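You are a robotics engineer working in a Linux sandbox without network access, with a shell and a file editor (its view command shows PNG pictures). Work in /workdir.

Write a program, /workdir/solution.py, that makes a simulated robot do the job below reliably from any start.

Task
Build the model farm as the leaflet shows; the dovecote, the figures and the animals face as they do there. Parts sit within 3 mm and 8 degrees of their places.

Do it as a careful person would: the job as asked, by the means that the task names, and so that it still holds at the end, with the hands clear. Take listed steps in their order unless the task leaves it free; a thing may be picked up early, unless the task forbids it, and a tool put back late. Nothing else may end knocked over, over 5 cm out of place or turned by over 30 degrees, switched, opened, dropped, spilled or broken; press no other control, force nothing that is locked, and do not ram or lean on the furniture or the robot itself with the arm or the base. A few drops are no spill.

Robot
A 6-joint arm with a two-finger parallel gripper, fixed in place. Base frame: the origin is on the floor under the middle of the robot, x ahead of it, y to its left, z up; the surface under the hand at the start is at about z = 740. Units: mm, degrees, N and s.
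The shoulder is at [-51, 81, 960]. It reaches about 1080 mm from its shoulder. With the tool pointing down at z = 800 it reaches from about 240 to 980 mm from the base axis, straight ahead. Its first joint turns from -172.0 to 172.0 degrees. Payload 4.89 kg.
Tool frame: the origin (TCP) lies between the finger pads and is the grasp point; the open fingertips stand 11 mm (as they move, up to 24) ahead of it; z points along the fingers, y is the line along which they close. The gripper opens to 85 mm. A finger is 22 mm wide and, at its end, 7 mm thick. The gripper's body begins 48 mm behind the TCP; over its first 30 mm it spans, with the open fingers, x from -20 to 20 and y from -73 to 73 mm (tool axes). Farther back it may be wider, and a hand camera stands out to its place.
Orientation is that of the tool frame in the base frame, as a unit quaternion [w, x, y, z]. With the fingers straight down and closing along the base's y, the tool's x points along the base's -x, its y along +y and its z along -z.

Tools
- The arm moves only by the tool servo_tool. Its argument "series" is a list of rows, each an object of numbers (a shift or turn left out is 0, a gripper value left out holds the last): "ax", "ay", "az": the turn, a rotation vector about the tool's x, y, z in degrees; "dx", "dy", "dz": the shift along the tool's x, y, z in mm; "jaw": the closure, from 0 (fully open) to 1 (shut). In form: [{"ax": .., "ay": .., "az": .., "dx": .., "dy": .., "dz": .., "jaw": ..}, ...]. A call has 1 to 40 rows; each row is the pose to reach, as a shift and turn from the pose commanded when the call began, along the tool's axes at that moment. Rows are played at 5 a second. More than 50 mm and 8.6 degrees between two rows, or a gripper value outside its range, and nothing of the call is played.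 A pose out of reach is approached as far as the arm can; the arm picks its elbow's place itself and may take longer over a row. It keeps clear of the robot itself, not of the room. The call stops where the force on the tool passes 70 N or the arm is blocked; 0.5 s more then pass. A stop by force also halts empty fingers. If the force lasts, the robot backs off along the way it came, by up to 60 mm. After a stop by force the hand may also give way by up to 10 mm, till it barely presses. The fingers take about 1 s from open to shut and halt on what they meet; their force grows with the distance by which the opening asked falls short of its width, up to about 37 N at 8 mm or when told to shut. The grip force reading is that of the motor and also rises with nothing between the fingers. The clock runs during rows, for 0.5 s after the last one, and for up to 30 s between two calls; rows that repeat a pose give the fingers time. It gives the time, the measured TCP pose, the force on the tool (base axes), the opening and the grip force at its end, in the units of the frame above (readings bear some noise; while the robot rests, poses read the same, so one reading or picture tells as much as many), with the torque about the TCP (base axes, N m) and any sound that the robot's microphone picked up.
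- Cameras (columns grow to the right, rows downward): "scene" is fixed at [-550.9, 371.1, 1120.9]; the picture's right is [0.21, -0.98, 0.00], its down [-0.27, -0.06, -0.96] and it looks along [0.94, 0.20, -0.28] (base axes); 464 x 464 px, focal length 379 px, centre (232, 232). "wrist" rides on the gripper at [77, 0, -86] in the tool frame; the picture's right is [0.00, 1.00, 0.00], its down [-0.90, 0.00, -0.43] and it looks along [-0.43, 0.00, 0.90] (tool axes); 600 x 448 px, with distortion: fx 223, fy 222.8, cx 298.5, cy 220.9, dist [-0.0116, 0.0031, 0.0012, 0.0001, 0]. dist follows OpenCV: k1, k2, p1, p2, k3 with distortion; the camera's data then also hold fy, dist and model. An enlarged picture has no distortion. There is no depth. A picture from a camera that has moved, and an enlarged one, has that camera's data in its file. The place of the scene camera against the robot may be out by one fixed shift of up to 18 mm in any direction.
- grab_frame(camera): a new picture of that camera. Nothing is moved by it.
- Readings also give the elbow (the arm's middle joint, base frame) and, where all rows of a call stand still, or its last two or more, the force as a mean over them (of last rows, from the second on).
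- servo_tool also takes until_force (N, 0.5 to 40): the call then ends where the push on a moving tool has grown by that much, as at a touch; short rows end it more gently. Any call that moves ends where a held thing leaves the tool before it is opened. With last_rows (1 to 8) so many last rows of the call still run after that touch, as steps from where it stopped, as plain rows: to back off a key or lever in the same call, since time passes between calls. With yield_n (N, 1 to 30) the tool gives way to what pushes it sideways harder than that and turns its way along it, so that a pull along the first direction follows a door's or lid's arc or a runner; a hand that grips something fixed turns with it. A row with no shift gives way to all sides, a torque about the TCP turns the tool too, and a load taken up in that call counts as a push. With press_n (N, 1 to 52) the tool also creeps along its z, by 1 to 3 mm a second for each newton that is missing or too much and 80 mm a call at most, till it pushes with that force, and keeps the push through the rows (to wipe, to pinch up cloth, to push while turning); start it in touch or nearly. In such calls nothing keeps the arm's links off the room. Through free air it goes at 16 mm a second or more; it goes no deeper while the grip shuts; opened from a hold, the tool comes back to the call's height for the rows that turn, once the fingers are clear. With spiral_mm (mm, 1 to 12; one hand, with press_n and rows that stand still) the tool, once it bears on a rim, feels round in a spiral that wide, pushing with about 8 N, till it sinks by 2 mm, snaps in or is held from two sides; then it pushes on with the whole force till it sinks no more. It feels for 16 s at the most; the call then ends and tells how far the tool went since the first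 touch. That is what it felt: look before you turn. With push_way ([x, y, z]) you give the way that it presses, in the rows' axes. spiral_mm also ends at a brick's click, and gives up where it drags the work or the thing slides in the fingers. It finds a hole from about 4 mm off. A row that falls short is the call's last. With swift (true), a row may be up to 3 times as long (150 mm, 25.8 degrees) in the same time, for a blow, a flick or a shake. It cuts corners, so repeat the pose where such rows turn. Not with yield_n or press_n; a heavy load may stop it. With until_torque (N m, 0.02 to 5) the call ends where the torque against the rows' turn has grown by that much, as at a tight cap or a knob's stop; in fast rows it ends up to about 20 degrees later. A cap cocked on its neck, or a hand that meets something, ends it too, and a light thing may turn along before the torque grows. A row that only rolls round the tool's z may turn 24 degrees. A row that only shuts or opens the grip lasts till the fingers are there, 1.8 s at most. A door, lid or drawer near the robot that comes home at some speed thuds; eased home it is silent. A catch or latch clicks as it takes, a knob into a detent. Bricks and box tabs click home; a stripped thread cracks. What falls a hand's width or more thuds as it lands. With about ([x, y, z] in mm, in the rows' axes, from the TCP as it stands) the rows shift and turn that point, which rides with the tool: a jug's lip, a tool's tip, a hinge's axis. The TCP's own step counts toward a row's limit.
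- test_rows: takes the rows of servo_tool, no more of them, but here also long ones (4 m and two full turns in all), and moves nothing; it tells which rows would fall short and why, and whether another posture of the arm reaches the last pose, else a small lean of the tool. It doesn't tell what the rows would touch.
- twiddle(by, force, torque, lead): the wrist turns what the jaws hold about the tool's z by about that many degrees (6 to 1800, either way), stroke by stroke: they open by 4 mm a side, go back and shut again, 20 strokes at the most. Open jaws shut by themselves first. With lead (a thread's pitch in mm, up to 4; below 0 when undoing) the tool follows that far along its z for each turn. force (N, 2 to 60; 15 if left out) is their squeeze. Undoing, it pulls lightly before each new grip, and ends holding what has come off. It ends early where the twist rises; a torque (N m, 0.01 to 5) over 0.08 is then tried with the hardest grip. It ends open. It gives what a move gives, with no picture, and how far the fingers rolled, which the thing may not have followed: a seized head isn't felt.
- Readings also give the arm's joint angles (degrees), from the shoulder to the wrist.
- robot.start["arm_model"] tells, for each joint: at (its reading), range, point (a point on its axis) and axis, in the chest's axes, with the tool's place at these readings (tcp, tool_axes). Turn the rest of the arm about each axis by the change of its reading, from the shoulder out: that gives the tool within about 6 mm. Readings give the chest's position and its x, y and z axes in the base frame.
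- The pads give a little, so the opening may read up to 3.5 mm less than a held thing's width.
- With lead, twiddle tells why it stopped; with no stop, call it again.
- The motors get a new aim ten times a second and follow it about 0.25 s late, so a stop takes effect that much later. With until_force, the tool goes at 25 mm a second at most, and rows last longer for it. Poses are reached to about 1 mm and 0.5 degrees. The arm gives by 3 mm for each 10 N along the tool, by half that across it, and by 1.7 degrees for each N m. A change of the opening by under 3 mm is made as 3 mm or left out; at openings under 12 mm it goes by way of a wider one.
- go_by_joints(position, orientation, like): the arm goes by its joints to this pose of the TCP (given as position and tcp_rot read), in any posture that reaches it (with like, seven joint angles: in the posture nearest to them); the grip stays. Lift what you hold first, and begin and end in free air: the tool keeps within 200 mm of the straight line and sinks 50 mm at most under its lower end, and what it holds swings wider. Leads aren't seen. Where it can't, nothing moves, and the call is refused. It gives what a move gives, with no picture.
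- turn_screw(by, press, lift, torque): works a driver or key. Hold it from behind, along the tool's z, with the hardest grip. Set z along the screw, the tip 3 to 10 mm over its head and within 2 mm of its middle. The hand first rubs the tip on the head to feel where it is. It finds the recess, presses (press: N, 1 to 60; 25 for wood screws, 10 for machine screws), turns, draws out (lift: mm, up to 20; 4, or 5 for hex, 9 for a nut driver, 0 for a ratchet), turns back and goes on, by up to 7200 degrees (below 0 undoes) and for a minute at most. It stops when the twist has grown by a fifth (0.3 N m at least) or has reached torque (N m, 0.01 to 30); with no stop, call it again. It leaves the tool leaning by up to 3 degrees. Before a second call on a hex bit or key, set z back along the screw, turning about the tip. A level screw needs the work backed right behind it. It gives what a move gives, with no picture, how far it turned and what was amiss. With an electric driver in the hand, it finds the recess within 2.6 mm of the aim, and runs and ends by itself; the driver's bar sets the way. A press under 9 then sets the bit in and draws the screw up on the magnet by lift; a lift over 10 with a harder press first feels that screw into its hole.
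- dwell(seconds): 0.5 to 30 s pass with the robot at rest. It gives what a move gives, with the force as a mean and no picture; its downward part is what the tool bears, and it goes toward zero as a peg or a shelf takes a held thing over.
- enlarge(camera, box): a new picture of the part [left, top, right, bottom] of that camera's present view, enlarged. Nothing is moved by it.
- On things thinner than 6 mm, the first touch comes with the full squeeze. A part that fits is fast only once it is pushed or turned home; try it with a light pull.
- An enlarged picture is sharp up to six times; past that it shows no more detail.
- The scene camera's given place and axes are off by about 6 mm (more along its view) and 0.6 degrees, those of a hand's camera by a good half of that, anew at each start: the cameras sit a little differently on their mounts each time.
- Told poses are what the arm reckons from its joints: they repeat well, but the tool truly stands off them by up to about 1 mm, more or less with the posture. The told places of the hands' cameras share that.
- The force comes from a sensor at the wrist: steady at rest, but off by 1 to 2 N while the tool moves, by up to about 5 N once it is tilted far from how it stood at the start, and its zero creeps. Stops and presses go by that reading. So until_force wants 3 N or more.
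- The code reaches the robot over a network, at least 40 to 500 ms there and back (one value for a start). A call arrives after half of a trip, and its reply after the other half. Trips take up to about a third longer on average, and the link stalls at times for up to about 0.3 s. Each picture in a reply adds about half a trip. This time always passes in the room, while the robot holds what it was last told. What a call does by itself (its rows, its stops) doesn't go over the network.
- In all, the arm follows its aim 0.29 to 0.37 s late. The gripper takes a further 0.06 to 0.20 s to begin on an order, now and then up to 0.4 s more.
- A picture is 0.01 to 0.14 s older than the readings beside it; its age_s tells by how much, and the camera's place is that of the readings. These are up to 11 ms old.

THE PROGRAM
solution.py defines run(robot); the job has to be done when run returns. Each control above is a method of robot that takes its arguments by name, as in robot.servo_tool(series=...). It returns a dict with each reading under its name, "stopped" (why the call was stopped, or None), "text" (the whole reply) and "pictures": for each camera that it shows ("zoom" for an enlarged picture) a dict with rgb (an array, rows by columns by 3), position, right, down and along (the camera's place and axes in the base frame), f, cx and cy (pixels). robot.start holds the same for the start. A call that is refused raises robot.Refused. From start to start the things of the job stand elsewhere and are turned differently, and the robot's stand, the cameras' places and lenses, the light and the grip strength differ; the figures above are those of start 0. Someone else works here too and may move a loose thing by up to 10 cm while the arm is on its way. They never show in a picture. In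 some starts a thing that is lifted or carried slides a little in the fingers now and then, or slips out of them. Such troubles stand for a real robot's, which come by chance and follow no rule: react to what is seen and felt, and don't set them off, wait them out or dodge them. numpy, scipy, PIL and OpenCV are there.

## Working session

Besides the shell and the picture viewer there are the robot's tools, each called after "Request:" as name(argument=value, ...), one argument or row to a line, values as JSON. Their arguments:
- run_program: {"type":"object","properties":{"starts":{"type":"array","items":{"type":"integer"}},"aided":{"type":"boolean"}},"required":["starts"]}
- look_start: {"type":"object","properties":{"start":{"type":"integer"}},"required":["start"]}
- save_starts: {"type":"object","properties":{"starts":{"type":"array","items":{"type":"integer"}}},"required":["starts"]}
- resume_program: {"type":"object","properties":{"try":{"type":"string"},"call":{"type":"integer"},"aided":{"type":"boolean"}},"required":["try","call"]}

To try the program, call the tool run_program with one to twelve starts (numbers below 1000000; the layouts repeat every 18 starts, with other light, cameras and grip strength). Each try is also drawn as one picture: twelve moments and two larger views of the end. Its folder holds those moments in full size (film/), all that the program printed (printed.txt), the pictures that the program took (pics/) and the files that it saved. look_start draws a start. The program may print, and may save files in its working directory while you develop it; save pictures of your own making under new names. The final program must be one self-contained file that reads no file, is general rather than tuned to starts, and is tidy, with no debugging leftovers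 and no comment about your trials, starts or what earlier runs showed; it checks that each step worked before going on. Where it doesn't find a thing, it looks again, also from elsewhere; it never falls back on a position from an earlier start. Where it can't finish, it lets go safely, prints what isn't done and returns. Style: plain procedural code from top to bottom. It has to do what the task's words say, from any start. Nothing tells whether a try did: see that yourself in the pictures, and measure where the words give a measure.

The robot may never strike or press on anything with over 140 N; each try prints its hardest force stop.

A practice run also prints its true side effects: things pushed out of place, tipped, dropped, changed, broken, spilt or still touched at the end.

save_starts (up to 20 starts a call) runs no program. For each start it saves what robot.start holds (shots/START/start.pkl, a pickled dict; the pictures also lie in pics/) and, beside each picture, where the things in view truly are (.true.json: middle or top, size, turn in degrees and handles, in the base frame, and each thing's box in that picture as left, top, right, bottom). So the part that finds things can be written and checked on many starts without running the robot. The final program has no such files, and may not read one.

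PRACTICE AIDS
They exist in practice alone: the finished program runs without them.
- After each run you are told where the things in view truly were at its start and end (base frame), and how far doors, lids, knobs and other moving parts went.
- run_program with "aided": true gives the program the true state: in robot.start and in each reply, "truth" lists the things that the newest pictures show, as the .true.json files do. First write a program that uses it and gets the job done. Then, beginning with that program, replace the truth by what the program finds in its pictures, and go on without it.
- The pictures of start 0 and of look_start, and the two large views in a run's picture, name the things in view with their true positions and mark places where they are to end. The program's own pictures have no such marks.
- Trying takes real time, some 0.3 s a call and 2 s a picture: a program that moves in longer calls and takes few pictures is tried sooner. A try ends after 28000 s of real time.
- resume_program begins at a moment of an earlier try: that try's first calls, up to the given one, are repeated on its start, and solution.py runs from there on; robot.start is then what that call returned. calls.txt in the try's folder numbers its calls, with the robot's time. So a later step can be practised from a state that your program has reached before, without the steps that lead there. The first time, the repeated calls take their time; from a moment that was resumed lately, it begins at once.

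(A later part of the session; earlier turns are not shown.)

```bash
cd /workdir/dev; cat src/i_work.py src/j_run.py; cat t11.py t9.py lib.py sm.py pt.sh show.py
```

```text
# ------------------------------------------------------------------------------------------------------------ finding

def sitter(job, place):
    """The part that sits in a place, or None."""
    return next((part for part in job.parts if part.kind is place.kind and part.pose is not None
                 and distance(part.kind, part.pose, place.pose) < 3.2), None)


def lose(part):
    part.last, part.pose = part.last if part.pose is None else part.pose, None


def track_plate(job, views):
    """The plate lies loose: if the views show that it has been pushed, all that is on it goes along."""
    others = [(shape, T, 1.5) for shape, T, _ in obstacles(job)[1:]]
    T, shares = fit_pose(job.lawn, job.plate, views, others, (6, 4, 2, 1), (3, 3, .05, .01, .01, 1))
    shift = T @ inverse(job.plate)
    trace(job, "plate", shares[np.isfinite(shares)][:6], T[:3, 3], turn_vector(T)[2])  # DEV
    if (shares > .6).any() and np.abs(apply(shift, job.lawn.every) - job.lawn.every).max() > 1.3:
        for thing in [part for part in (sitter(job, place) for place in job.places) if part] + job.places:
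            thing.pose = shift @ thing.pose
        job.plate = T


def review(job, views):
    """Checks each known part that two or more of the views show; one that is not where it was counts as lost."""
    track_plate(job, views)
    prepare(job, views, [])
    for part in [part for part in job.parts if part.pose is not None]:
        seen = views_of(part.kind, part.pose, views)
        T, shares = fit_pose(part.kind.shape, part.pose, seen, obstacles(job, part), (1.5, 1, .8), (1, 1, .3, .7, .7, 2))
        if np.isfinite(shares).sum() > 1:
            trace(job, "review", part.kind.name, float(np.nanmean(shares)), distance(part.kind, part.pose, T))  # DEV
            if np.nanmean(shares) < .45 or distance(part.kind, part.pose, T) > 3:
                lose(part)


def survey(job, azimuths, effort=1):
    """Pictures the whole table from several sides and finds all parts."""
    tiles = [(x, y, 15) for x in (-420, -140, 140, 420) for y in ((-160, 25) if x in (-420, 140) else (25, -160))]
    views = []
    map_heights(job)
    for azimuth in azimuths:
        tiles.reverse()
        for tile in tiles:
            views += look(job, np.array(tile), (140, 95, 20), azimuth, 33, 380)
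    review(job, views)
    find_parts(job, views, TABLE_AREA, effort)


def look_around(job, spot, radius):
    """Pictures the surroundings of a spot from three sides and finds the parts there anew."""
    views = []
    map_heights(job)
    for azimuth, slant in ((-150, 35), (-30, 35), (90, 20), (-90, 42)):
        views += look(job, np.r_[spot[:2], 20], (radius + 30, radius + 30, 20), azimuth, slant, 230 + radius)
    review(job, views)
    find_parts(job, views, [np.clip((m - radius, m + radius), *span) for m, span in zip(spot, ((-560, 550), (-254, 200)))])


def recover(job, part):
    """Looks for a lost part: near where it was, then all over the table."""
    if part.last is not None:
        look_around(job, apply(part.last, part.kind.centre), 120)
    for azimuths, effort in (((-115, -15, 150), 2), ((-165, -65, 40), 3)):
        if part.pose is None:
            survey(job, azimuths, effort)
    return part.pose is not None


# ----------------------------------------------------------------------------------------------------------- handling

def picture_of(job, kind, T, margin):
    points = apply(T, kind.corners)
    return snap(job, np.vstack([points + margin * way for way in (X, -X, Y, -Y)]))


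def still_there(job, part, view, slack=(1.5, 1.5, .1, .1, .1, 2)):
    """Checks a part's pose in a view, and corrects it."""
    T, shares = fit_pose(part.kind.shape, part.pose, [view], obstacles(job, part), (2.5, 1.5, 1, .7), slack)
    trace(job, "there", part.kind.name, shares, T[:3, 3] - part.pose[:3, 3], turn_vector(T @ inverse(part.pose)))  # DEV
    if not shares[0] > .42 or distance(part.kind, part.pose, T) > 5:
        lose(part)
        return False
    part.pose = T
    return True


def let_go(job, gap):
    """Opens the fingers and draws the hand back till it is clear of everything."""
    set_jaw(job, gap)
    map_heights(job)
    back = job.tool @ pose(-45 * Z)
    clear = clear_of_all(job, back, 85)
    move(job, glide(job, job.tool, back, 9) + glide(job, back, clear, 20) + [clear] * 2)


def pick_up(job, part, plan):
    """Grips a part and lifts it. Gives its pose in the tool's frame, or None."""
    gap = min(plan.width + plan.spare, 85)
    map_heights(job)
    if not travel(job, clear_of_all(job, part.pose @ plan.grip @ pose(-45 * Z), gap), gap):
        return None
    if not still_there(job, part, picture_of(job, part.kind, part.pose, 12)):
        return None
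    tool = part.pose @ plan.grip
    back, near = tool @ pose(-45 * Z), tool @ pose(-4 * Z)
    there = (move(job, glide(job, job.tool, back, 5) + glide(job, back, near, 5) + [near], until_force=5)
             and move(job, glide(job, job.tool, tool, 1) + [tool] * 2, until_force=5))
    if there:
        set_jaw(job, 0)
    trace(job, "gripped", part.kind.name, there, plan.width, job.gap)  # DEV
    if not there or not -6 < job.gap - plan.width < 3 or job.gap < 2:
        part.failed.append(plan.grip)
        let_go(job, gap)
        lose(part)
        return None
    off = inverse(job.tool) @ tool
    held = pose(off[:3, 3] * (1, 0, 1)) @ turn(Y, turn_vector(off)[1]) @ inverse(plan.grip)
    job.hold = job.gap
    lose(part)
    map_heights(job)
    move(job, [raised(job.tool, height) for height in (2, 5, 9, 14, 20, 20)])
    return held


def slide(job, part, shift):
    """Presses on a part with the shut fingertips and draws it along the ground."""
    points = apply(part.pose, part.kind.body.skin.at)
    middle = apply(part.pose, part.kind.centre)
    top = np.r_[middle[:2], points[np.linalg.norm((points - middle)[:, :2], axis=1) < 8, 2].max()]
    tools = np.array([pose(top + Z * 11 * np.sin(np.radians(abs(lean)))) @ turn(Z, yaw) @ turn(Y, 180 + lean)
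                      @ pose(-finger_tip(0) * Z) for yaw in range(0, 360, 15) for lean in (0, -15, 15, -30, 30)])
    costs = sum(room_cost(job, pose(step + 3 * Z) @ tools, np.zeros(len(tools), int), {0: 0})[0] for step in (0 * X, shift))
    tool = tools[costs.argmin()]
    lose(part)
    if np.isfinite(costs).any() and travel(job, clear_of_all(job, raised(tool, 25), job.gap), 0):
        if go(job, raised(tool, 5), stride=5, until_force=4) and feel(job, -Z, [.7] * 14, 3):
            move(job, [pose(shift * share) @ job.tool for share in (0, 0, .2, .4, .6, .8, 1, 1)], press_n=5,
                 push_way=downwards(job))
        go(job, raised(job.tool, 50), stride=10)


def downwards(job):
    return (-Z @ job.aim[:3, :3]).round(4).tolist()


def holding(job):
    return job.gap > max(job.hold - 3.5, 1.5)


def see_held(job, kind, held, view):
    """The pose of a held part in the tool's frame as a view shows it. As a rule it sits as it was gripped, but it
    may have slid or turned."""
    others, reaches = obstacles(job), (2.5, 1.5, 1, .7, .5)
    twist = 1.5 if kind.build in (finial, cypress, *FIGURES) else .1
    fits = [fit_pose(kind.true, job.tool @ held, [view], others, reaches[1:], (.7, .3, .1, .1, .15, twist), job.tool)]
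    if not fits[0][1][0] > .93:
        fits += [fit_pose(kind.true, raised(job.tool @ turn(Y, swing) @ held, -slide), [view], others, reaches,
                          (1.5, .3, 1.5, .3, 3, twist), job.tool) for slide in (0, 4, 8, 13) for swing in (0, -7, 7)]
    merits = np.nan_to_num([shares[0] for _, shares in fits])
    best = merits.argmax() if merits.max() > merits[0] + .12 else 0
    trace(job, "held", kind.name, best, merits[0], merits.max(), (inverse(job.tool) @ fits[best][0] @ inverse(held))[:3, 3], turn_vector(inverse(job.tool) @ fits[best][0] @ inverse(held)))  # DEV
    return inverse(job.tool) @ fits[best][0]


def see_seat(job, place, held, view):
    """By how much the place lies off its expected pose in this view."""
    others = [(part.kind.shape, part.pose, 1.5) for part in job.parts
              if part.pose is not None and part.kind.build not in place.bearers] + [(place.kind.shape, job.tool @ held, .6)]
    T, shares = fit_pose(place.seat, job.plate, [view], others, (2, 1.3, .8, .5),
                         (.7, .7, .15, .01, .01, .7 if place.bearers else .1), raised(place.pose, place.kind.depth))
    seat = T @ inverse(job.plate) if shares[0] > .5 else np.eye(4)
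    trace(job, "seat", shares, apply(seat, place.pose[:3, 3]) - place.pose[:3, 3], turn_vector(seat)[2])  # DEV
    return seat


def carry(job, part, held, goal, height):
    """Takes a held part to a height over its goal and looks how it sits in the hand. Gives that, or None."""
    kind = part.kind
    if holding(job):
        travel(job, raised(goal, height) @ inverse(held), load=apply(held, kind.cloud))
    return see_held(job, kind, held, picture_of(job, kind, job.tool @ held, 14)) if holding(job) else None


def put_down(job, part, held, goal):
    """Sets a held part on open ground."""
    target = raised(goal, 4) @ inverse(held)
    if move(job, glide(job, job.tool, target, 4) + [target], until_force=4):
        feel(job, -Z, [.6] * 20, 3)
    part.pose = raised(job.tool @ held, goal[2, 3] - (job.tool @ held)[2, 3])


def insert(job, part, held, place, goal):
    """Leads a held part into its place. Tells whether it went in all the way."""
    kind, depth, seat = part.kind, part.kind.depth, np.eye(4)
    for _ in range(3):
        over = raised(seat @ goal, depth + 3) @ inverse(held)
        move(job, glide(job, job.tool, over, 4) + [over] * 2, until_force=4)
        if not holding(job):
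            return False
        view = picture_of(job, kind, job.tool @ held, 24)
        held = see_held(job, kind, held, view)
        seat = see_seat(job, place, held, view)
        trace(job, "miss", (job.tool @ held - seat @ goal)[:3, 3], turn_vector(job.tool @ held @ inverse(seat @ goal)))  # DEV
        over = raised(seat @ goal, depth + 2.5) @ inverse(held)
        steps = [0, 0] + [.6] * 8 + [1] * (depth - 4) + [.6] * 12
        move(job, [raised(over, -drop) for drop in np.cumsum(steps)], until_force=4)
        left = (job.tool @ held - seat @ goal)[2, 3]
        trace(job, "down", kind.name, left)  # DEV
        if left > 2.2 and holding(job):
            move(job, [job.aim] * 4, press_n=7, spiral_mm=2.5, push_way=downwards(job))
            left = (job.tool @ held - seat @ goal)[2, 3]
            trace(job, "spiral", kind.name, left)  # DEV
        if left < 2.2 and holding(job):
            part.pose = goal
            return True
        move(job, [raised(job.aim, height) for height in np.linspace(2, depth + 9 - min(left, depth), 6)])
    return False


def set_aside(job, part, held, plan):
    """Puts a held part down on open ground, in the way that its grip allows best."""
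    down = part.kind.rests[rest_costs(part.kind)[:, plan.number].argmin()]
    spot = free_spot(job, part, down, [plan.number] * 2)
    held = None if spot is None else carry(job, part, held, spot, 20)
    if held is not None:
        put_down(job, part, held, spot)


def fill(job, place):
    """Makes one move towards filling a place: it finds the part, stands it up or sets it in."""
    parts = [part for part in job.parts if part.kind is place.kind
             and all(part is not sitter(job, other) for other in job.places)]
    for part in parts:
        if part.pose is None:
            recover(job, part)
    plans = [(find_plan(job, part, place), part) for part in parts if part.pose is not None]
    plans = sorted([entry for entry in plans if entry[0] is not None], key=lambda entry: entry[0].cost)
    if not plans:
        trace(job, "no plan", place.kind.name)  # DEV
        for part in [part for part in parts if part.pose is not None][:1]:
            shift = find_slide(job, part, place)
            trace(job, "slide", shift)  # DEV
            if shift is not None:
                slide(job, part, shift)
        return
    plan, part = plans[0]
    trace(job, "PLAN", part.kind.name, plan.final, plan.cost, plan.width, plan.spare, plan.grip[:3, 3], "y", plan.grip[:3, 1], "z", plan.grip[:3, 2], "from", part.pose[:3, 3], "to", plan.goal[:3, 3])  # DEV
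    held = pick_up(job, part, plan)
    if held is None:
        return
    seen = carry(job, part, held, plan.goal, 20 + plan.final * part.kind.depth)
    if seen is not None and not plan.final:
        put_down(job, part, seen, plan.goal)
    elif seen is not None and not insert(job, part, seen, place, plan.goal) and holding(job):
        part.failed.append(plan.grip)
        set_aside(job, part, seen, plan)
    part.last = job.tool @ held
    let_go(job, plan.width + (6 if plan.final else 12))
    if part.pose is not None and plan.final:
        view = snap(job, np.vstack([apply(part.pose, part.kind.corners), cube((*part.pose[:2, 3] * .6, 10), (110, 80, 10))]))
        track_plate(job, [view])
        still_there(job, part, view, (1, 1, .5, .5, .5, 2))


# --------------------------------------------------------------------------------------------------------------- job

def begin(robot):
    """The state of the job. Until the plate is found, the farm's frame is the base frame."""
    start = robot.start
    job = SimpleNamespace(robot=robot, farm=np.eye(4), mount=np.zeros(7), lens=make_view(start["pictures"]["wrist"]),
                          furniture=solid(furniture()), leaflet=solid(leaflet()), hold=0,
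                          shoulder=np.add(start["chest position"], start["arm_model"]["point"][0]))
    read(job, start)
    job.aim, job.camera = job.tool, inverse(job.told) @ job.lens.told
    job.ground = raise_heights(np.full(MAP_SIZE, TABLE, np.float32), solid(furniture() + leaflet()), np.eye(4))
    lawn = model(plate(), area=1e4)
    job.lawn, job.plate = trimmed(lawn, lawn.rim.at[:, 2] > PLATE_TOP - 1), np.eye(4)
    job.parts, job.places = make_parts(job.lawn)
    seams = model([(WOOD, points) for _, points in furniture() + plate()[1:]], area=1e5).rim.at
    job.seams = seams[(seams[:, 2] > TABLE - 1) & (seams[:, 1] < 200)]
    return job


def build(job):
    """Fills the places in the leaflet's order, as long as there is hope."""
    while True:
        place = next((place for place in job.places if sitter(job, place) is None), None)
        if place is None or place.tries > 7:
            return
        place.tries += 1
        fill(job, place)


def run(robot):
    job = begin(robot)
    if not calibrate(job):
        print("Not done: the base plate was not found.")
        return
    job.colours = colour_table(job.plate_views)
    survey(job, (-140, -40, 90))
    for _ in range(3):
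        build(job)
        look_around(job, np.zeros(2), 140)
        if all(sitter(job, place) or place.tries > 7 for place in job.places):
            break
    missing = [place.kind.name for place in job.places if sitter(job, place) is None]
    print("Not done: " + ", ".join(missing) if missing else "The farm is built.")
from lib import *
def bright(view,points,normals,reach):
    steps = np.arange(-reach - 1.5, reach + 1.5, .04)
    pixels = project(view, points[:, None] + normals[:, None] * steps[:, None])
    slope = ndimage.gaussian_filter1d(sample(view.light, pixels)[..., 1], 8, order=1, mode="nearest")
    b=(slope * (np.abs(steps) < reach)).argmax(1); return steps[b],slope[np.arange(len(b)),b]
for k in (-2,-1):
  R=[]
  for s in range(10):
    v=allv(f'019_start{s}')[k]; place_view(v,v.tool,v.mount); h=v.gap/2 if k==-1 else 42.5; t=finger_tip(2*h); row=[]
    for sd in (-1,1):
        zs=np.linspace(t-35,t-8,20); o=lambda P,n,r:np.median(bright(v,np.array(P),np.tile(n,(len(P),1)),r)[0])
        a=1.7+o([(11,sd*(h+1.7),z) for z in zs],sd*Y,2.5); b=6.7-o([(11,sd*(h+6.7),z) for z in zs[:10]],-sd*Y,2.5)
        ys=np.linspace(a+1,b-1,8); c=37.5-o([(11,sd*(h+y),t-37.5) for y in ys],Z,3); d=3+o([(11,sd*(h+y),t-3) for y in ys],-Z,4)
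        row+=[a,b,c,d]
    R.append(row); print(s,v.gap,np.round(row,2),v.mount)
  print(np.mean(R,0),np.std(R,0))
from lib import *
import re
parts,places=make_parts(model(plate(),area=1e4)); K={p.kind.name:p.kind for p in parts}
def cases(run):
    snap=None; out=[]
    for l in open(f'/workdir/runs/{run}/trace.txt'):
        if l.startswith('  snap'): snap=int(l.split()[1])
        m=re.search(r'PLAN (.*) (True|False) (.*)',l)
        if m:
            n=[float(x) for x in re.findall(r'-?\d+\.?\d*',m[3])]; y=unit(n[6:9]); z=unit(np.array(n[9:12])-y*(y@n[9:12])); grip=pose(n[3:6],np.c_[np.cross(y,z),y,z]); k=K[m[1]]; first=True
        if '] held' in l: out.append((k,inverse(grip),snap,first)); first=False
    return out
def overlay(v,k,T,shape=None,others=[]):
    shape=shape or k.true
    im=cv2.resize(v.rgb[...,::-1],None,fx=2,fy=2,interpolation=cv2.INTER_CUBIC).copy(); im=(255*(im/255.)**.7).astype(np.uint8)
    ch,c=outline(shape,T,v,v.hand+others); px,nm,sc=edge_frames(v,apply(T,shape.rim.at[ch]),shape.rim.way[ch]@T[:3,:3].T); off,con=find_edges(v,px,nm,max(1.5,1*sc.mean()))
    for p,n,o,cc,s in zip(px,nm,off,con,sc):
        q=(p+.5)*2-.5; r=(p+n*o+.5)*2-.5; col=(0,255,0) if abs(o)<max(1,.45*s) and cc>.03 else (0,0,255)
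        cv2.circle(im,tuple(q.round().astype(int)),2,col,-1); cv2.line(im,tuple(q.round().astype(int)),tuple(r.round().astype(int)),col,1)
    a=np.maximum(px.min(0)*2-60,0).astype(int); b=(px.max(0)*2+60).astype(int)
    return im[a[1]:b[1],a[0]:b[0]][::-1,::-1].copy()
if __name__=='__main__':
    ims=[]
    for n in sys.argv[1:]:
        if '_' in n: run=n; C={c[2]:c for c in cases(run)}; continue
        k,held,_,_=C[int(n)]; v=loadv(run,int(n)); tool=inverse(v.farm)@v.tool
        T,sh=fit_pose(k.true,tool@held,[v],[],(1.5,1,.7,.5),(.7,.3,.1,.1,.15,.1),tool); print(n,sh,(inverse(tool)@T@inverse(held))[:3,3],v.mount)
        ims.append(fitbox(overlay(v,k,T),480,700))
    mont(ims,4,'m1.png')
import glob, pickle, time, sys
for _f in sorted(glob.glob('/workdir/dev/src/[a-z]_*.py')):
    exec(compile(open(_f).read(),_f,'exec'))
from mont import mont
np.set_printoptions(suppress=True,linewidth=200,precision=2)
def trace(*a): pass
def draw(view,items,k=1,col=(0,255,0),crop=True,others=[]):
    im=cv2.resize(view.rgb.astype(np.uint8)[...,::-1],None,fx=k,fy=k,interpolation=cv2.INTER_CUBIC).copy(); allp=[]
    for shape,T in items:
        ch,c=outline(shape,T,view,others+view.hand,3000); p=(project(view,apply(T,shape.rim.at[ch]))+.5)*k-.5; allp.append(p)
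        for q in p: cv2.circle(im,(int(q[0]*16),int(q[1]*16)),10,col,-1,cv2.LINE_AA,4)
    if crop and len(np.vstack(allp)):
        p=np.vstack(allp); a=np.maximum(p.min(0)-15,0).astype(int); b=(p.max(0)+15).astype(int); im=im[a[1]:b[1],a[0]:b[0]]
    return im[::-1,::-1].copy()
def fitbox(im,w,h):
    s=min(w/im.shape[1],h/im.shape[0]); return cv2.resize(im,None,fx=s,fy=s,interpolation=cv2.INTER_AREA if s<1 else cv2.INTER_CUBIC)
def loadv(run,n,farm=None,mount=None):
    d=pickle.load(open(f'/workdir/runs/{run}/v/{n:04d}.pkl','rb')) if isinstance(n,int) else pickle.load(open(n,'rb'))
    v=SimpleNamespace(**d); v.rgb=cv2.imdecode(v.png,1); del v.png; v.edges=None; v.light=(v.rgb/np.float32(255))**2.2
    farm=v.farm if farm is None else farm; place_view(v,farm,v.mount if mount is None else mount)
    v.hand=[(hand(round(v.gap)).front,inverse(farm)@v.tool,1)]; return v
def allv(run,**k): return [loadv(run,f,**k) for f in sorted(glob.glob(f'/workdir/runs/{run}/v/*.pkl'))]
def survey(s):
    f,m=pickle.load(open('/workdir/dev/recal.pkl','rb'))[s]; vs=allv(f'013_start{s}' if s<9 else f'014_start{s}',farm=f,mount=m)
    for v in vs: v.farm,v.mount=f,m
    return vs
def ortho(vs,z,x0=-650,x1=650,y0=-300,y1=350,k=1.2):
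    x,y=np.meshgrid(np.arange(x0,x1,1/k),np.arange(y1,y0,-1/k)); P=np.dstack([x,y,0*x+z]); st=[]
    for v in vs:
        p=project(v,P); c=sample(v.rgb,p).astype(np.float16); c[~in_frame(v,p)|((P-v.eye)@v.pose[:3,2]<10)]=np.nan; st.append(c)
    import warnings; warnings.simplefilter('ignore')
    im=np.nan_to_num(np.nanmean(np.array(st),0,dtype=np.float32)).astype(np.uint8)[...,::-1].copy()
    return im,lambda x,y:(int((x-x0)*k),int((y1-y)*k))
def fakejob(s,vs=None):
    vs=vs or survey(s); job=SimpleNamespace(farm=vs[6].farm,mount=vs[6].mount,ground=np.full(MAP_SIZE,TABLE,np.float32),furniture=solid(furniture()),shoulder=np.array([-51,81,960.]))
    raise_heights(job.ground,solid(furniture()+leaflet()),np.eye(4)); job.lawn=model(plate(),area=1e4); job.lawn=trimmed(job.lawn,job.lawn.rim.at[:,2]>19); job.plate=np.eye(4); job.parts,job.places=make_parts(job.lawn)
    for v in vs[:6]: place_view(v,job.farm,job.mount); v.hand=[(hand(round(v.gap)).front,inverse(job.farm)@v.tool,1)]
    rim=model(furniture()+plate()[1:],1.5,1e5).rim.at; job.leaflet=solid(leaflet()); job.seams=rim[(rim[:,2]>-13)&(rim[:,1]<200)]; job.colours=colour_table(vs[:6]); job.camera=inverse(vs[6].tool)@vs[6].told; job.tool=inverse(job.farm)@vs[6].tool; map_heights(job); return job
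def against_truth(job,s):
    import tr; o=tr.origin(s); out=[]
    N={'long barn wall':long_wall,'short barn wall':short_wall,'barn post':post,'barn beam':beam,'barn roof':barn_roof,'dovecote foot':dovecote_foot,'dovecote loft':dovecote_loft,'dovecote roof':dovecote_roof,'brass finial':finial,'model well':well,'model cypress':cypress,'clay donkey':donkey}
    for t in tr.truth(s):
        b=canopy if 'canopy' in t['name'] else N.get(t['name'])
        if b is None: continue
        p=tr.W(t['centre'])-o; c=[(np.linalg.norm(apply(q.pose,q.kind.shape.middle)-p),q) for q in job.parts if q.kind.build is b and q.pose is not None]
        if not c: out.append(b.__name__+' MISSING'); continue
        d,q=min(c,key=lambda c:c[0]); dt=min(abs(angle((q.pose@A)[:3,2],Z)-t['tilt']) for A in q.kind.alike)
        dy=min(abs((np.degrees(np.arctan2((q.pose@A)[1,0],(q.pose@A)[0,0]))-t['yaw']-45+180)%360-180) for A in q.kind.alike) if t['tilt']<30 and b is not finial else 0
        if d>(4.5 if b is donkey else 2.2) or dt>3 or dy>3: out.append(f'{b.__name__} d{d:.1f} dt{dt:.0f} dy{dy:.0f}')
    out+=[q.kind.name+' None' for q in job.parts if q.pose is None]
    return out
import sys,re
# compact per-attempt summary
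for run in sys.argv[1:]:
    print('==',run); line=''; snap=0
    for l in open(f'/workdir/runs/{run}/trace.txt'):
        if l.startswith('  snap'): snap=l.split()[1]
        m=re.match(r'\[(\d+)s real \d+ cpu \d+\] (.*)',l)
        if not m:
            if l.startswith('  mv') and 'until_force' not in l and re.search(r'\] gap [\d.]+ [\d.]+\s+[a-zA-Z]',l): line+=' !'+re.split(r'gap [\d.]+ [\d.]+',l)[1].strip()[:60]
            continue
        t,r=m.groups(); r=re.sub(r'\s+',' ',r); n=[float(x) for x in re.findall(r'-?\d+\.?\d*',r)]
        if r.startswith('PLAN'):
            if line: print(line)
            q=re.match(r'PLAN (.*) (True|False) ',r); line=f"{t} {q[1]}{'' if q[2]=='True' else ' HOP'} c{n[0]:.0f} w{n[1]:.0f}"
        elif r.startswith('there'): line+=f' T{n[0]:.2f}'[0:6] if 'nan' not in r else ' Tnan'
        elif r.startswith('gripped'): line+=f" g{n[1]}"+('' if 'True' in r else '(blocked)')
        elif r.startswith('held'): line+=f' h{n[1]:.2f}' if n[0]==0 else f' H#{snap}:{n[1]:.2f}>{n[2]:.2f}[{n[3]:.0f},{n[5]:.0f},{n[7]:.0f}d]'
        elif r.startswith('seat'): line+=f' s{n[0]:.2f}' if 'nan' not in r else ' snan'
        elif r.startswith('down'): line+=f' d{n[0]:.1f}'
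        elif r.startswith('spiral'): line+=f' SP{n[0]:.1f}'
        elif r.startswith('review'):
            if n[0]<.45 or n[1]>3: line+=f' <{t} lost {r[7:]}>'
        elif r.startswith('choose') and line: line+=f" <{r[7:].split(';')[0]}>"
        elif r.startswith(('no plan','slide','note')): line+=f' <{r}>'
    print(line[:1500])
#!/bin/bash
# pt.sh RUN [pattern]
grep -E "${2:-PLAN|there|gripped|held|seat|miss|down|spiral|no plan|slide|choose}" /workdir/runs/$1/trace.txt | sed -E 's/ real [0-9]+ cpu [0-9]+//; s/  +/ /g' | cut -c1-190
from lib import *
ims=[]
for n in sys.argv[1:]:
    if '_' in n: run=n; continue
    v=loadv(run,int(n)); im=fitbox(v.rgb[::-1,::-1,::-1].copy(),480,360); cv2.putText(im,run[9:]+':'+n,(5,20),0,.6,(0,255,255),2); ims.append(im)
mont(ims,min(3,len(ims)),'m1.png')
```

```bash
cd /workdir/dev; grep -h spiral_mm ../runs/018_start*/trace.txt | sed -E 's/  +/ /g' | cut -c1-420 | head -12; for r in 1 5 17; do grep '^\[' ../runs/018_start$r/trace.txt | tail -1 | cut -c1-80;  grep 'PLAN' ../runs/018_start$r/trace.txt | sed -n '1p;$p' | cut -c1-80; done; python sm.py 018_start17 018_start5 018_start1 | cut -c1-200
```

```text
 mv t=283.4 at [-134.92 -1.55 52.49] err [-0.92 1.49 -6.6 ] [ 0.4 0.54 -0.62] F [-0.02 0.97 5.72] gap 14.0 41.7 {'press_n': 7, 'spiral_mm': 2.5, 'push_way': [0.0041, -0.0048, 1.0]} stopped in row 4: it sank and bears again, or is held from two sides; the commanded pose is now the measured one ['the tool went since the first touch: [0.5, 1.9, 0.1]', 'stopped in row 4: it sank and bears again, or is held from two sides
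 mv t=324.8 at [-17.33 -0.7 52.59] err [-0.64 0.78 -7.1 ] [0.41 0.79 0.11] F [-0.41 0.85 5.62] gap 14.0 41.5 {'press_n': 7, 'spiral_mm': 2.5, 'push_way': [-0.0331, 0.0014, 0.9995]} stopped in row 4: it sank and bears again, or is held from two sides; the commanded pose is now the measured one ['the tool went since the first touch: [-0.1, 1.3, 0.1]', 'stopped in row 4: it sank and bears again, or is held from two side
 mv t=755.5 at [25.49 63.13 91.09] err [-1.13 0.85 -0.6 ] [-0.24 -0.27 1.02] F [-0.16 -0.43 6.31] gap 24.4 41.7 {'press_n': 7, 'spiral_mm': 2.5, 'push_way': [-0.0018, 0.0008, 1.0]} ['the tool went since the first touch: [0.0, 1.6, -0.6]']
 mv t=852.7 at [-71.1 -57.24 50.89] err [ -2.69 2.12 -10.3 ] [ 1.35 0.68 -0.84] F [-0.22 -0.81 5.67] gap 33.2 41.6 {'press_n': 7, 'spiral_mm': 2.5, 'push_way': [-0.0442, -0.0031, 0.999]} stopped in row 4: it sank and bears again, or is held from two sides; the commanded pose is now the measured one ['the tool went since the first touch: [-0.2, 3.2, -10.1]', 'stopped in row 4: it sank and bears again, or is held from 
 mv t=1059.7 at [25.49 62.84 90.09] err [-2.19 0.92 -0.2 ] [-0.92 0.09 -1.44] F [ 0.35 -0.06 6.18] gap 24.8 41.9 {'press_n': 7, 'spiral_mm': 2.5, 'push_way': [0.1216, 0.0014, 0.9926]} ['the tool went since the first touch: [-1.1, 2.1, -0.1]']
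 mv t=1085.0 at [27.96 60.08 89.89] err [ 0.71 -1.56 -0.1 ] [ 1.1 0.5 -1.56] F [ 0.08 -0.47 6.08] gap 24.8 41.9 {'press_n': 7, 'spiral_mm': 2.5, 'push_way': [0.1256, -0.0046, 0.9921]} ['the tool went since the first touch: [-1.0, -1.9, -0.2]']
 mv t=1110.7 at [27.4 61.07 89.29] err [ 0.35 -1.63 -0.5 ] [ 0.58 0.45 -1.74] F [ 0.06 -1.28 6.15] gap 24.4 41.6 {'press_n': 7, 'spiral_mm': 2.5, 'push_way': [0.1242, 0.0024, 0.9923]} ['the tool went since the first touch: [-0.9, -1.3, -0.5]']
 mv t=1179.5 at [27.19 63.27 89.79] err [ 0.64 1.06 -0.1 ] [-0.3 -0.12 0.87] F [-1.18 -1.69 5.95] gap 24.4 41.7 {'press_n': 7, 'spiral_mm': 2.5, 'push_way': [0.0015, 0.0037, 1.0]} ['the tool went since the first touch: [1.2, 0.3, -0.3]']
 mv t=1295.3 at [25.42 60.37 90.29] err [-2.05 -1.2 -1. ] [ 0.56 0.76 -0.87] F [-0.54 -0.88 5.87] gap 24.0 41.5 {'press_n': 7, 'spiral_mm': 2.5, 'push_way': [0.0055, -0.0023, 1.0]} ['the tool went since the first touch: [-2.3, 0.4, -1.0]']
 mv t=1321.7 at [25.77 62.98 88.89] err [-2.33 1.06 -0.9 ] [-0.82 -0.05 -0.82] F [ 0.19 -0.81 6. ] gap 24.0 41.5 {'press_n': 7, 'spiral_mm': 2.5, 'push_way': [0.1272, -0.0007, 0.9919]} ['the tool went since the first touch: [-1.0, 2.4, -0.8]']
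 mv t=1522.3 at [27.05 64.12 90.39] err [ 0.14 2.26 -0.6 ] [-0.34 -0.23 -0.36] F [-0.64 -0.63 5.67] gap 24.0 41.9 {'press_n': 7, 'spiral_mm': 2.5, 'push_way': [-0.0026, -0.0011, 1.0]} ['the tool went since the first touch: [1.8, 1.2, -0.7]']
 mv t=1548.9 at [23.72 60.51 88.99] err [-3.18 -1.48 -1.2 ] [-0.24 0.7 0.6 ] F [-0.42 -0.67 5.74] gap 24.0 41.7 {'press_n': 7, 'spiral_mm': 2.5, 'push_way': [-0.1194, 0.0037, 0.9928]} ['the tool went since the first touch: [-3.2, 0.8, -0.8]']
[1609s real 2486 cpu 109] review hen keeper 0.75 0.42
[108s real 179 cpu 30] PLAN short wall True 0.68 12 16 [ 0.   0.  44.3] y [1. 0.
[1477s real 2291 cpu 107] PLAN cypress True 8.18 25 16 [-0.    0.02 70.92] y [-0
[1920s real 2608 cpu 178] choose canopy 0.48 [ 46. -23.  35.] t35 y-179; 0.38 [ 
[105s real 183 cpu 30] PLAN short wall True 0.68 12 16 [ 0.   0.  44.3] y [-1. -
[1122s real 1694 cpu 101] PLAN canopy True 6.1 22 16 [ 1.1   0.   47.81] y [0. 1
[1916s real 2793 cpu 206] choose canopy 0.53 [ 38. -25.  36.] t33 y-178; 0.49 [ 
[91s real 168 cpu 27] PLAN short wall True 0.68 12 16 [ 0.   0.  44.3] y [-1. -0
[895s real 1453 cpu 92] PLAN canopy True 6.83 22 16 [ 6.6   0.   57.34] y [-0. -
== 018_start17
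91 short wall c1 w12 T1.00 g12.0 h1.00 h1.00 s1.00 d0.7 T1.00
142 short wall c1 w38 T0.94 g38.0 H#83:0.81>0.95[-1,-1,-2d] h0.94 s1.00 d1.6 T0.94
176 long wall c1 w12 T1.00 g12.0 h1.00 h1.00 s1.00 d0.6 T1.00
207 post c2 w14 T1.00 g14.1 H#111:0.80>0.93[1,1,-0d] h0.86 s1.00 d-0.1 T0.99
239 post c2 w14 T1.00 g14.1 H#125:0.55>0.80[1,13,3d] h0.74 s1.00 d-3.4 T0.87
270 donkey c6 w17 T0.98 g16.7 h0.92 h0.94 s1.00 d1.2 T0.88
310 beam c3 w18 T0.92 g18.1 h0.95 h0.96 s0.95 d0.1 T0.90
342 barn roof c3 w18 T0.77 g18.1 h0.80 h0.80 s1.00 d0.2 T0.79
372 well c2 w38 T1.00 g38.0 h0.86 h0.84 s1.00 d0.5 T0.99
407 dovecote foot c1 w48 T1.00 g48.1 h0.84 h0.83 s1.00 d0.3 T1.00
441 canopy c17 w40 T0.98 g40.1 h0.95 h0.95 s0.99 d-4.4 T0.50
477 dovecote loft c1 w48 T0.95 g48.1 h0.93 h0.92 s0.80 d0.2 T0.97
508 dovecote roof c3 w56 T0.96 g56.0 h0.99 h0.88 s1.00 d1.1 T0.95
539 finial c4 w14 T0.98 g14.1 h0.85 h0.84 s0.99 d-0.1 T0.84
576 cypress c5 w25 T0.88 g24.9 h1.00 h0.92 snan d0.4 T0.96
618 cypress c4 w24 T0.94 g23.9 h0.90 h0.88 s0.92 d0.7 T0.86
657 sheep c2 w34 T0.97 g33.2 H#295:0.54>0.74[-1,-0,-10d] h0.71 s0.69 d11.0 SP1.9 T0.64
705 shepherd c4 w19 T0.91 g19.2 h0.92 h0.88 s0.98 d1.1 T0.83
738 flower seller c4 w14 T0.88 g13.1 h0.97 h0.89 s1.00 d1.1 T0.74
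770 hen keeper c1 w19 T0.86 g19.2 h0.86 h0.78 s1.00 d1.1 T0.77 <812 lost canopy 0.39 1.1> <canopy> <canopy 0.51 [ 40. -27. 34.] t28 y-171> <canopy> <canopy 0.59 [ 47. -21. 29.] t32 y2> <canopy> <canop
895 canopy c7 w22 T0.20 <canopy -0.13 [-405. -252. -1.] t61 y125> <canopy 0.26 [-475. -123. 21.] t91 y-86> <canopy 0.03 [-405. -252. -1.] t61 y125> <canopy 0.52 [ 58. -71. 33.] t29 y2> <canopy -0.14 [
== 018_start5
105 short wall c1 w12 T0.94 g12.1 h0.93 h0.94 s0.93 d-0.2 T1.00
162 short wall c1 w38 T0.95 g38.1 h0.84 H#85:0.71>0.91[-0,-1,-1d] s0.99 d1.2 T0.95
201 long wall c1 w12 T0.95 g12.1 h0.99 h0.99 s1.00 d0.5 T0.99
239 post c2 w14 T0.98 g13.9 H#111:0.53>0.76[1,5,10d] H#113:0.59>0.80[-1,-0,4d] s1.00 d5.6 SP5.1 H#118:0.60>0.75[0,0,1d] s1.00 d4.9 SP4.1 h0.50 s0.89 d4.3 SP3.7 h0.39 T0.77
333 post c2 w14 T1.00 g13.9 H#141:0.56>0.75[0,0,-1d] h0.69 s1.00 d7.8 SP0.0 T1.00
375 post c3 w14 T0.84 g13.9 h0.80 H#158:0.74>0.86[-0,4,-1d] s0.95 d4.7 SP-5.7 T1.00
423 donkey c6 w17 T0.95 g16.8 h0.99 h0.98 s0.67 d8.9 SP0.1 T0.92
461 beam c4 w18 T0.75 g18.0 h0.84 h0.91 s0.75 d-0.6 T0.87
499 barn roof c3 w18 T0.73 g18.0 H#200:0.53>0.71[-1,-0,-0d] h0.63 s1.00 d0.4 T0.77
539 well c2 w38 T0.98 g38.1 h0.82 h0.83 s0.91 d0.4 T0.98
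578 dovecote foot c1 w48 T0.95 g47.9 h0.87 H#230:0.80>0.94[0,-1,-1d] s0.98 d1.2 T0.90
616 canopy c12 w40 T0.97 g39.6 h0.98 h0.98 s0.99 d-3.8 T0.40 <canopy> <canopy 0.52 [ 45. -22. 34.] t36 y-176> <canopy> <canopy 0.64 [-492. -246. -0.] t62 y-64> <canopy> <canopy 0.40 [348. 98. 60.] t13
1122 canopy c6 w22 T0.08 <canopy -0.23 [-501. -243. 0.] t60 y117> <canopy 0.16 [-481. -144. -6.] t84 y-91> <canopy -0.28 [-501. -243. 0.] t60 y117> <canopy 0.39 [-132. 90. 97.] t3 y90> <canopy -0.19 [
== 018_start1
108 short wall c1 w12 T1.00 g12.0 h1.00 h0.99 s0.96 d0.1 T1.00
165 short wall c1 w38 T0.95 g38.0 H#83:0.81>0.93[-0,-0,-1d] h0.97 s1.00 d0.9 T0.93
204 long wall c1 w12 T1.00 g12.0 h1.00 h0.99 s0.99 d0.1 T1.00
243 post c2 w14 T0.99 g14.0 h0.96 h0.90 s1.00 d6.7 SP0.1 T1.00
288 post c2 w14 T0.98 g14.0 H#126:0.64>0.88[1,-0,-2d] h0.84 s1.00 d7.7 SP0.6 T0.99
330 donkey c6 w17 T0.99 g16.8 h0.98 h0.96 s1.00 d0.5 T0.92
368 beam c3 w18 T0.87 g18.0 h0.90 h0.92 snan d-0.2 T0.87
402 barn roof c3 w18 T0.77 g18.0 h0.77 h0.72 s0.96 d-0.0 T0.79
437 well c2 w38 T1.00 g38.0 h0.96 h0.98 s1.00 d0.4 T1.00
476 dovecote foot c1 w48 T0.99 g48.0 h0.87 H#199:0.78>0.92[0,-1,-1d] s1.00 d0.9 T0.97
510 canopy HOP c27 w40 T0.89 g40.0 h0.90
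545 canopy c10 w40 T0.97 g40.0 h0.94 h0.97 s1.00 d-4.1 T0.52
583 dovecote loft c1 w48 T0.90 g48.0 h0.88 h0.99 s0.79 d0.8 T0.98
622 dovecote roof c3 w56 T0.98 g56.0 h0.97 h0.99 s1.00 d-0.2 T0.96
663 finial c4 w14 T0.96 g14.0 h0.75 h0.80 s0.97 d-0.1 T0.83
703 cypress c5 w25 T0.87 g24.8 h1.00 h1.00 snan d10.6 SP10.0 H#287:0.51>0.96[0,13,-7d] snan d-3.1 T0.61
771 cypress c4 w24 T0.91 g24.0 h0.86 h0.85 s0.99 d1.4 T0.88
813 sheep c2 w34 T0.98 g33.2 H#313:0.47>0.63[-1,3,-3d] h0.74 s0.95 d7.1 SP-3.3 T0.88
858 shepherd c1 w19 T0.87 g19.2 h0.96 h0.93 s0.98 d0.2 T0.82
895 flower seller c4 w14 T0.84 g13.2 h0.85 h0.91 s0.87 d0.6 T0.83
931 hen keeper c1 w19 T0.88 g19.6 h0.92 h0.84 s0.90 d0.6 T0.81 <981 lost cypress 0.43 0.26> <cypress 0.38 [27. 62. 10.] t0 y-0> <cypress 0.88 [33. 63. 21.] t18 y-165>
981 cypress HOP c21 w24 T1.00 g24.4 h0.54
1016 cypress c5 w25 T0.84 g24.8 H#390:0.70>0.89[-0,-0,7d] h0.00 snan d9.1 SP8.9 h0.00 snan d8.8 SP8.7 h0.00 snan d8.6 SP8.1 H#407:0.26>0.52[-0,-0,-8d] T0.77
1132 cypress c8 w25 T0.73 g24.8 h0.93 h0.67 snan d8.9 SP8.8 H#427:0.62>0.83[0,13,7d] snan d-4.3 T0.37 <cypress 0.26 [27. 62. 10.] t0 y0> <cypress 0.93 [21. 63. 20.] t16 y-0>
1213 cypress HOP c20 w25 T1.00 g24.4 H#447:0.55>0.69[-0,4,-4d]
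1250 cypress c8 w25 T0.76 g24.4 h1.00 h1.00 snan d10.4 SP9.4 H#466:0.45>0.98[0,4,7d] snan d4.9 SP4.0 H#471:0.50>0.69[1,8,0d] snan d-4.0 T0.37 <cypress 0.38 [27. 62. 10.] t0 y-0> <cypress 0.59 [29. 61.
1438 cypress HOP c20 w24 T0.96 g24.0 h0.78
1477 cypress c8 w25 T0.89 g24.8 h1.00 h1.00 snan d9.9 SP9.3 H#558:0.29>0.88[-0,4,-7d] snan d5.2 SP4.0 H#563:0.74>0.89[-0,-0,-7d] snan d4.1 SP3.3 H#568:0.25>0.55[0,0,-6d] T0.78
```

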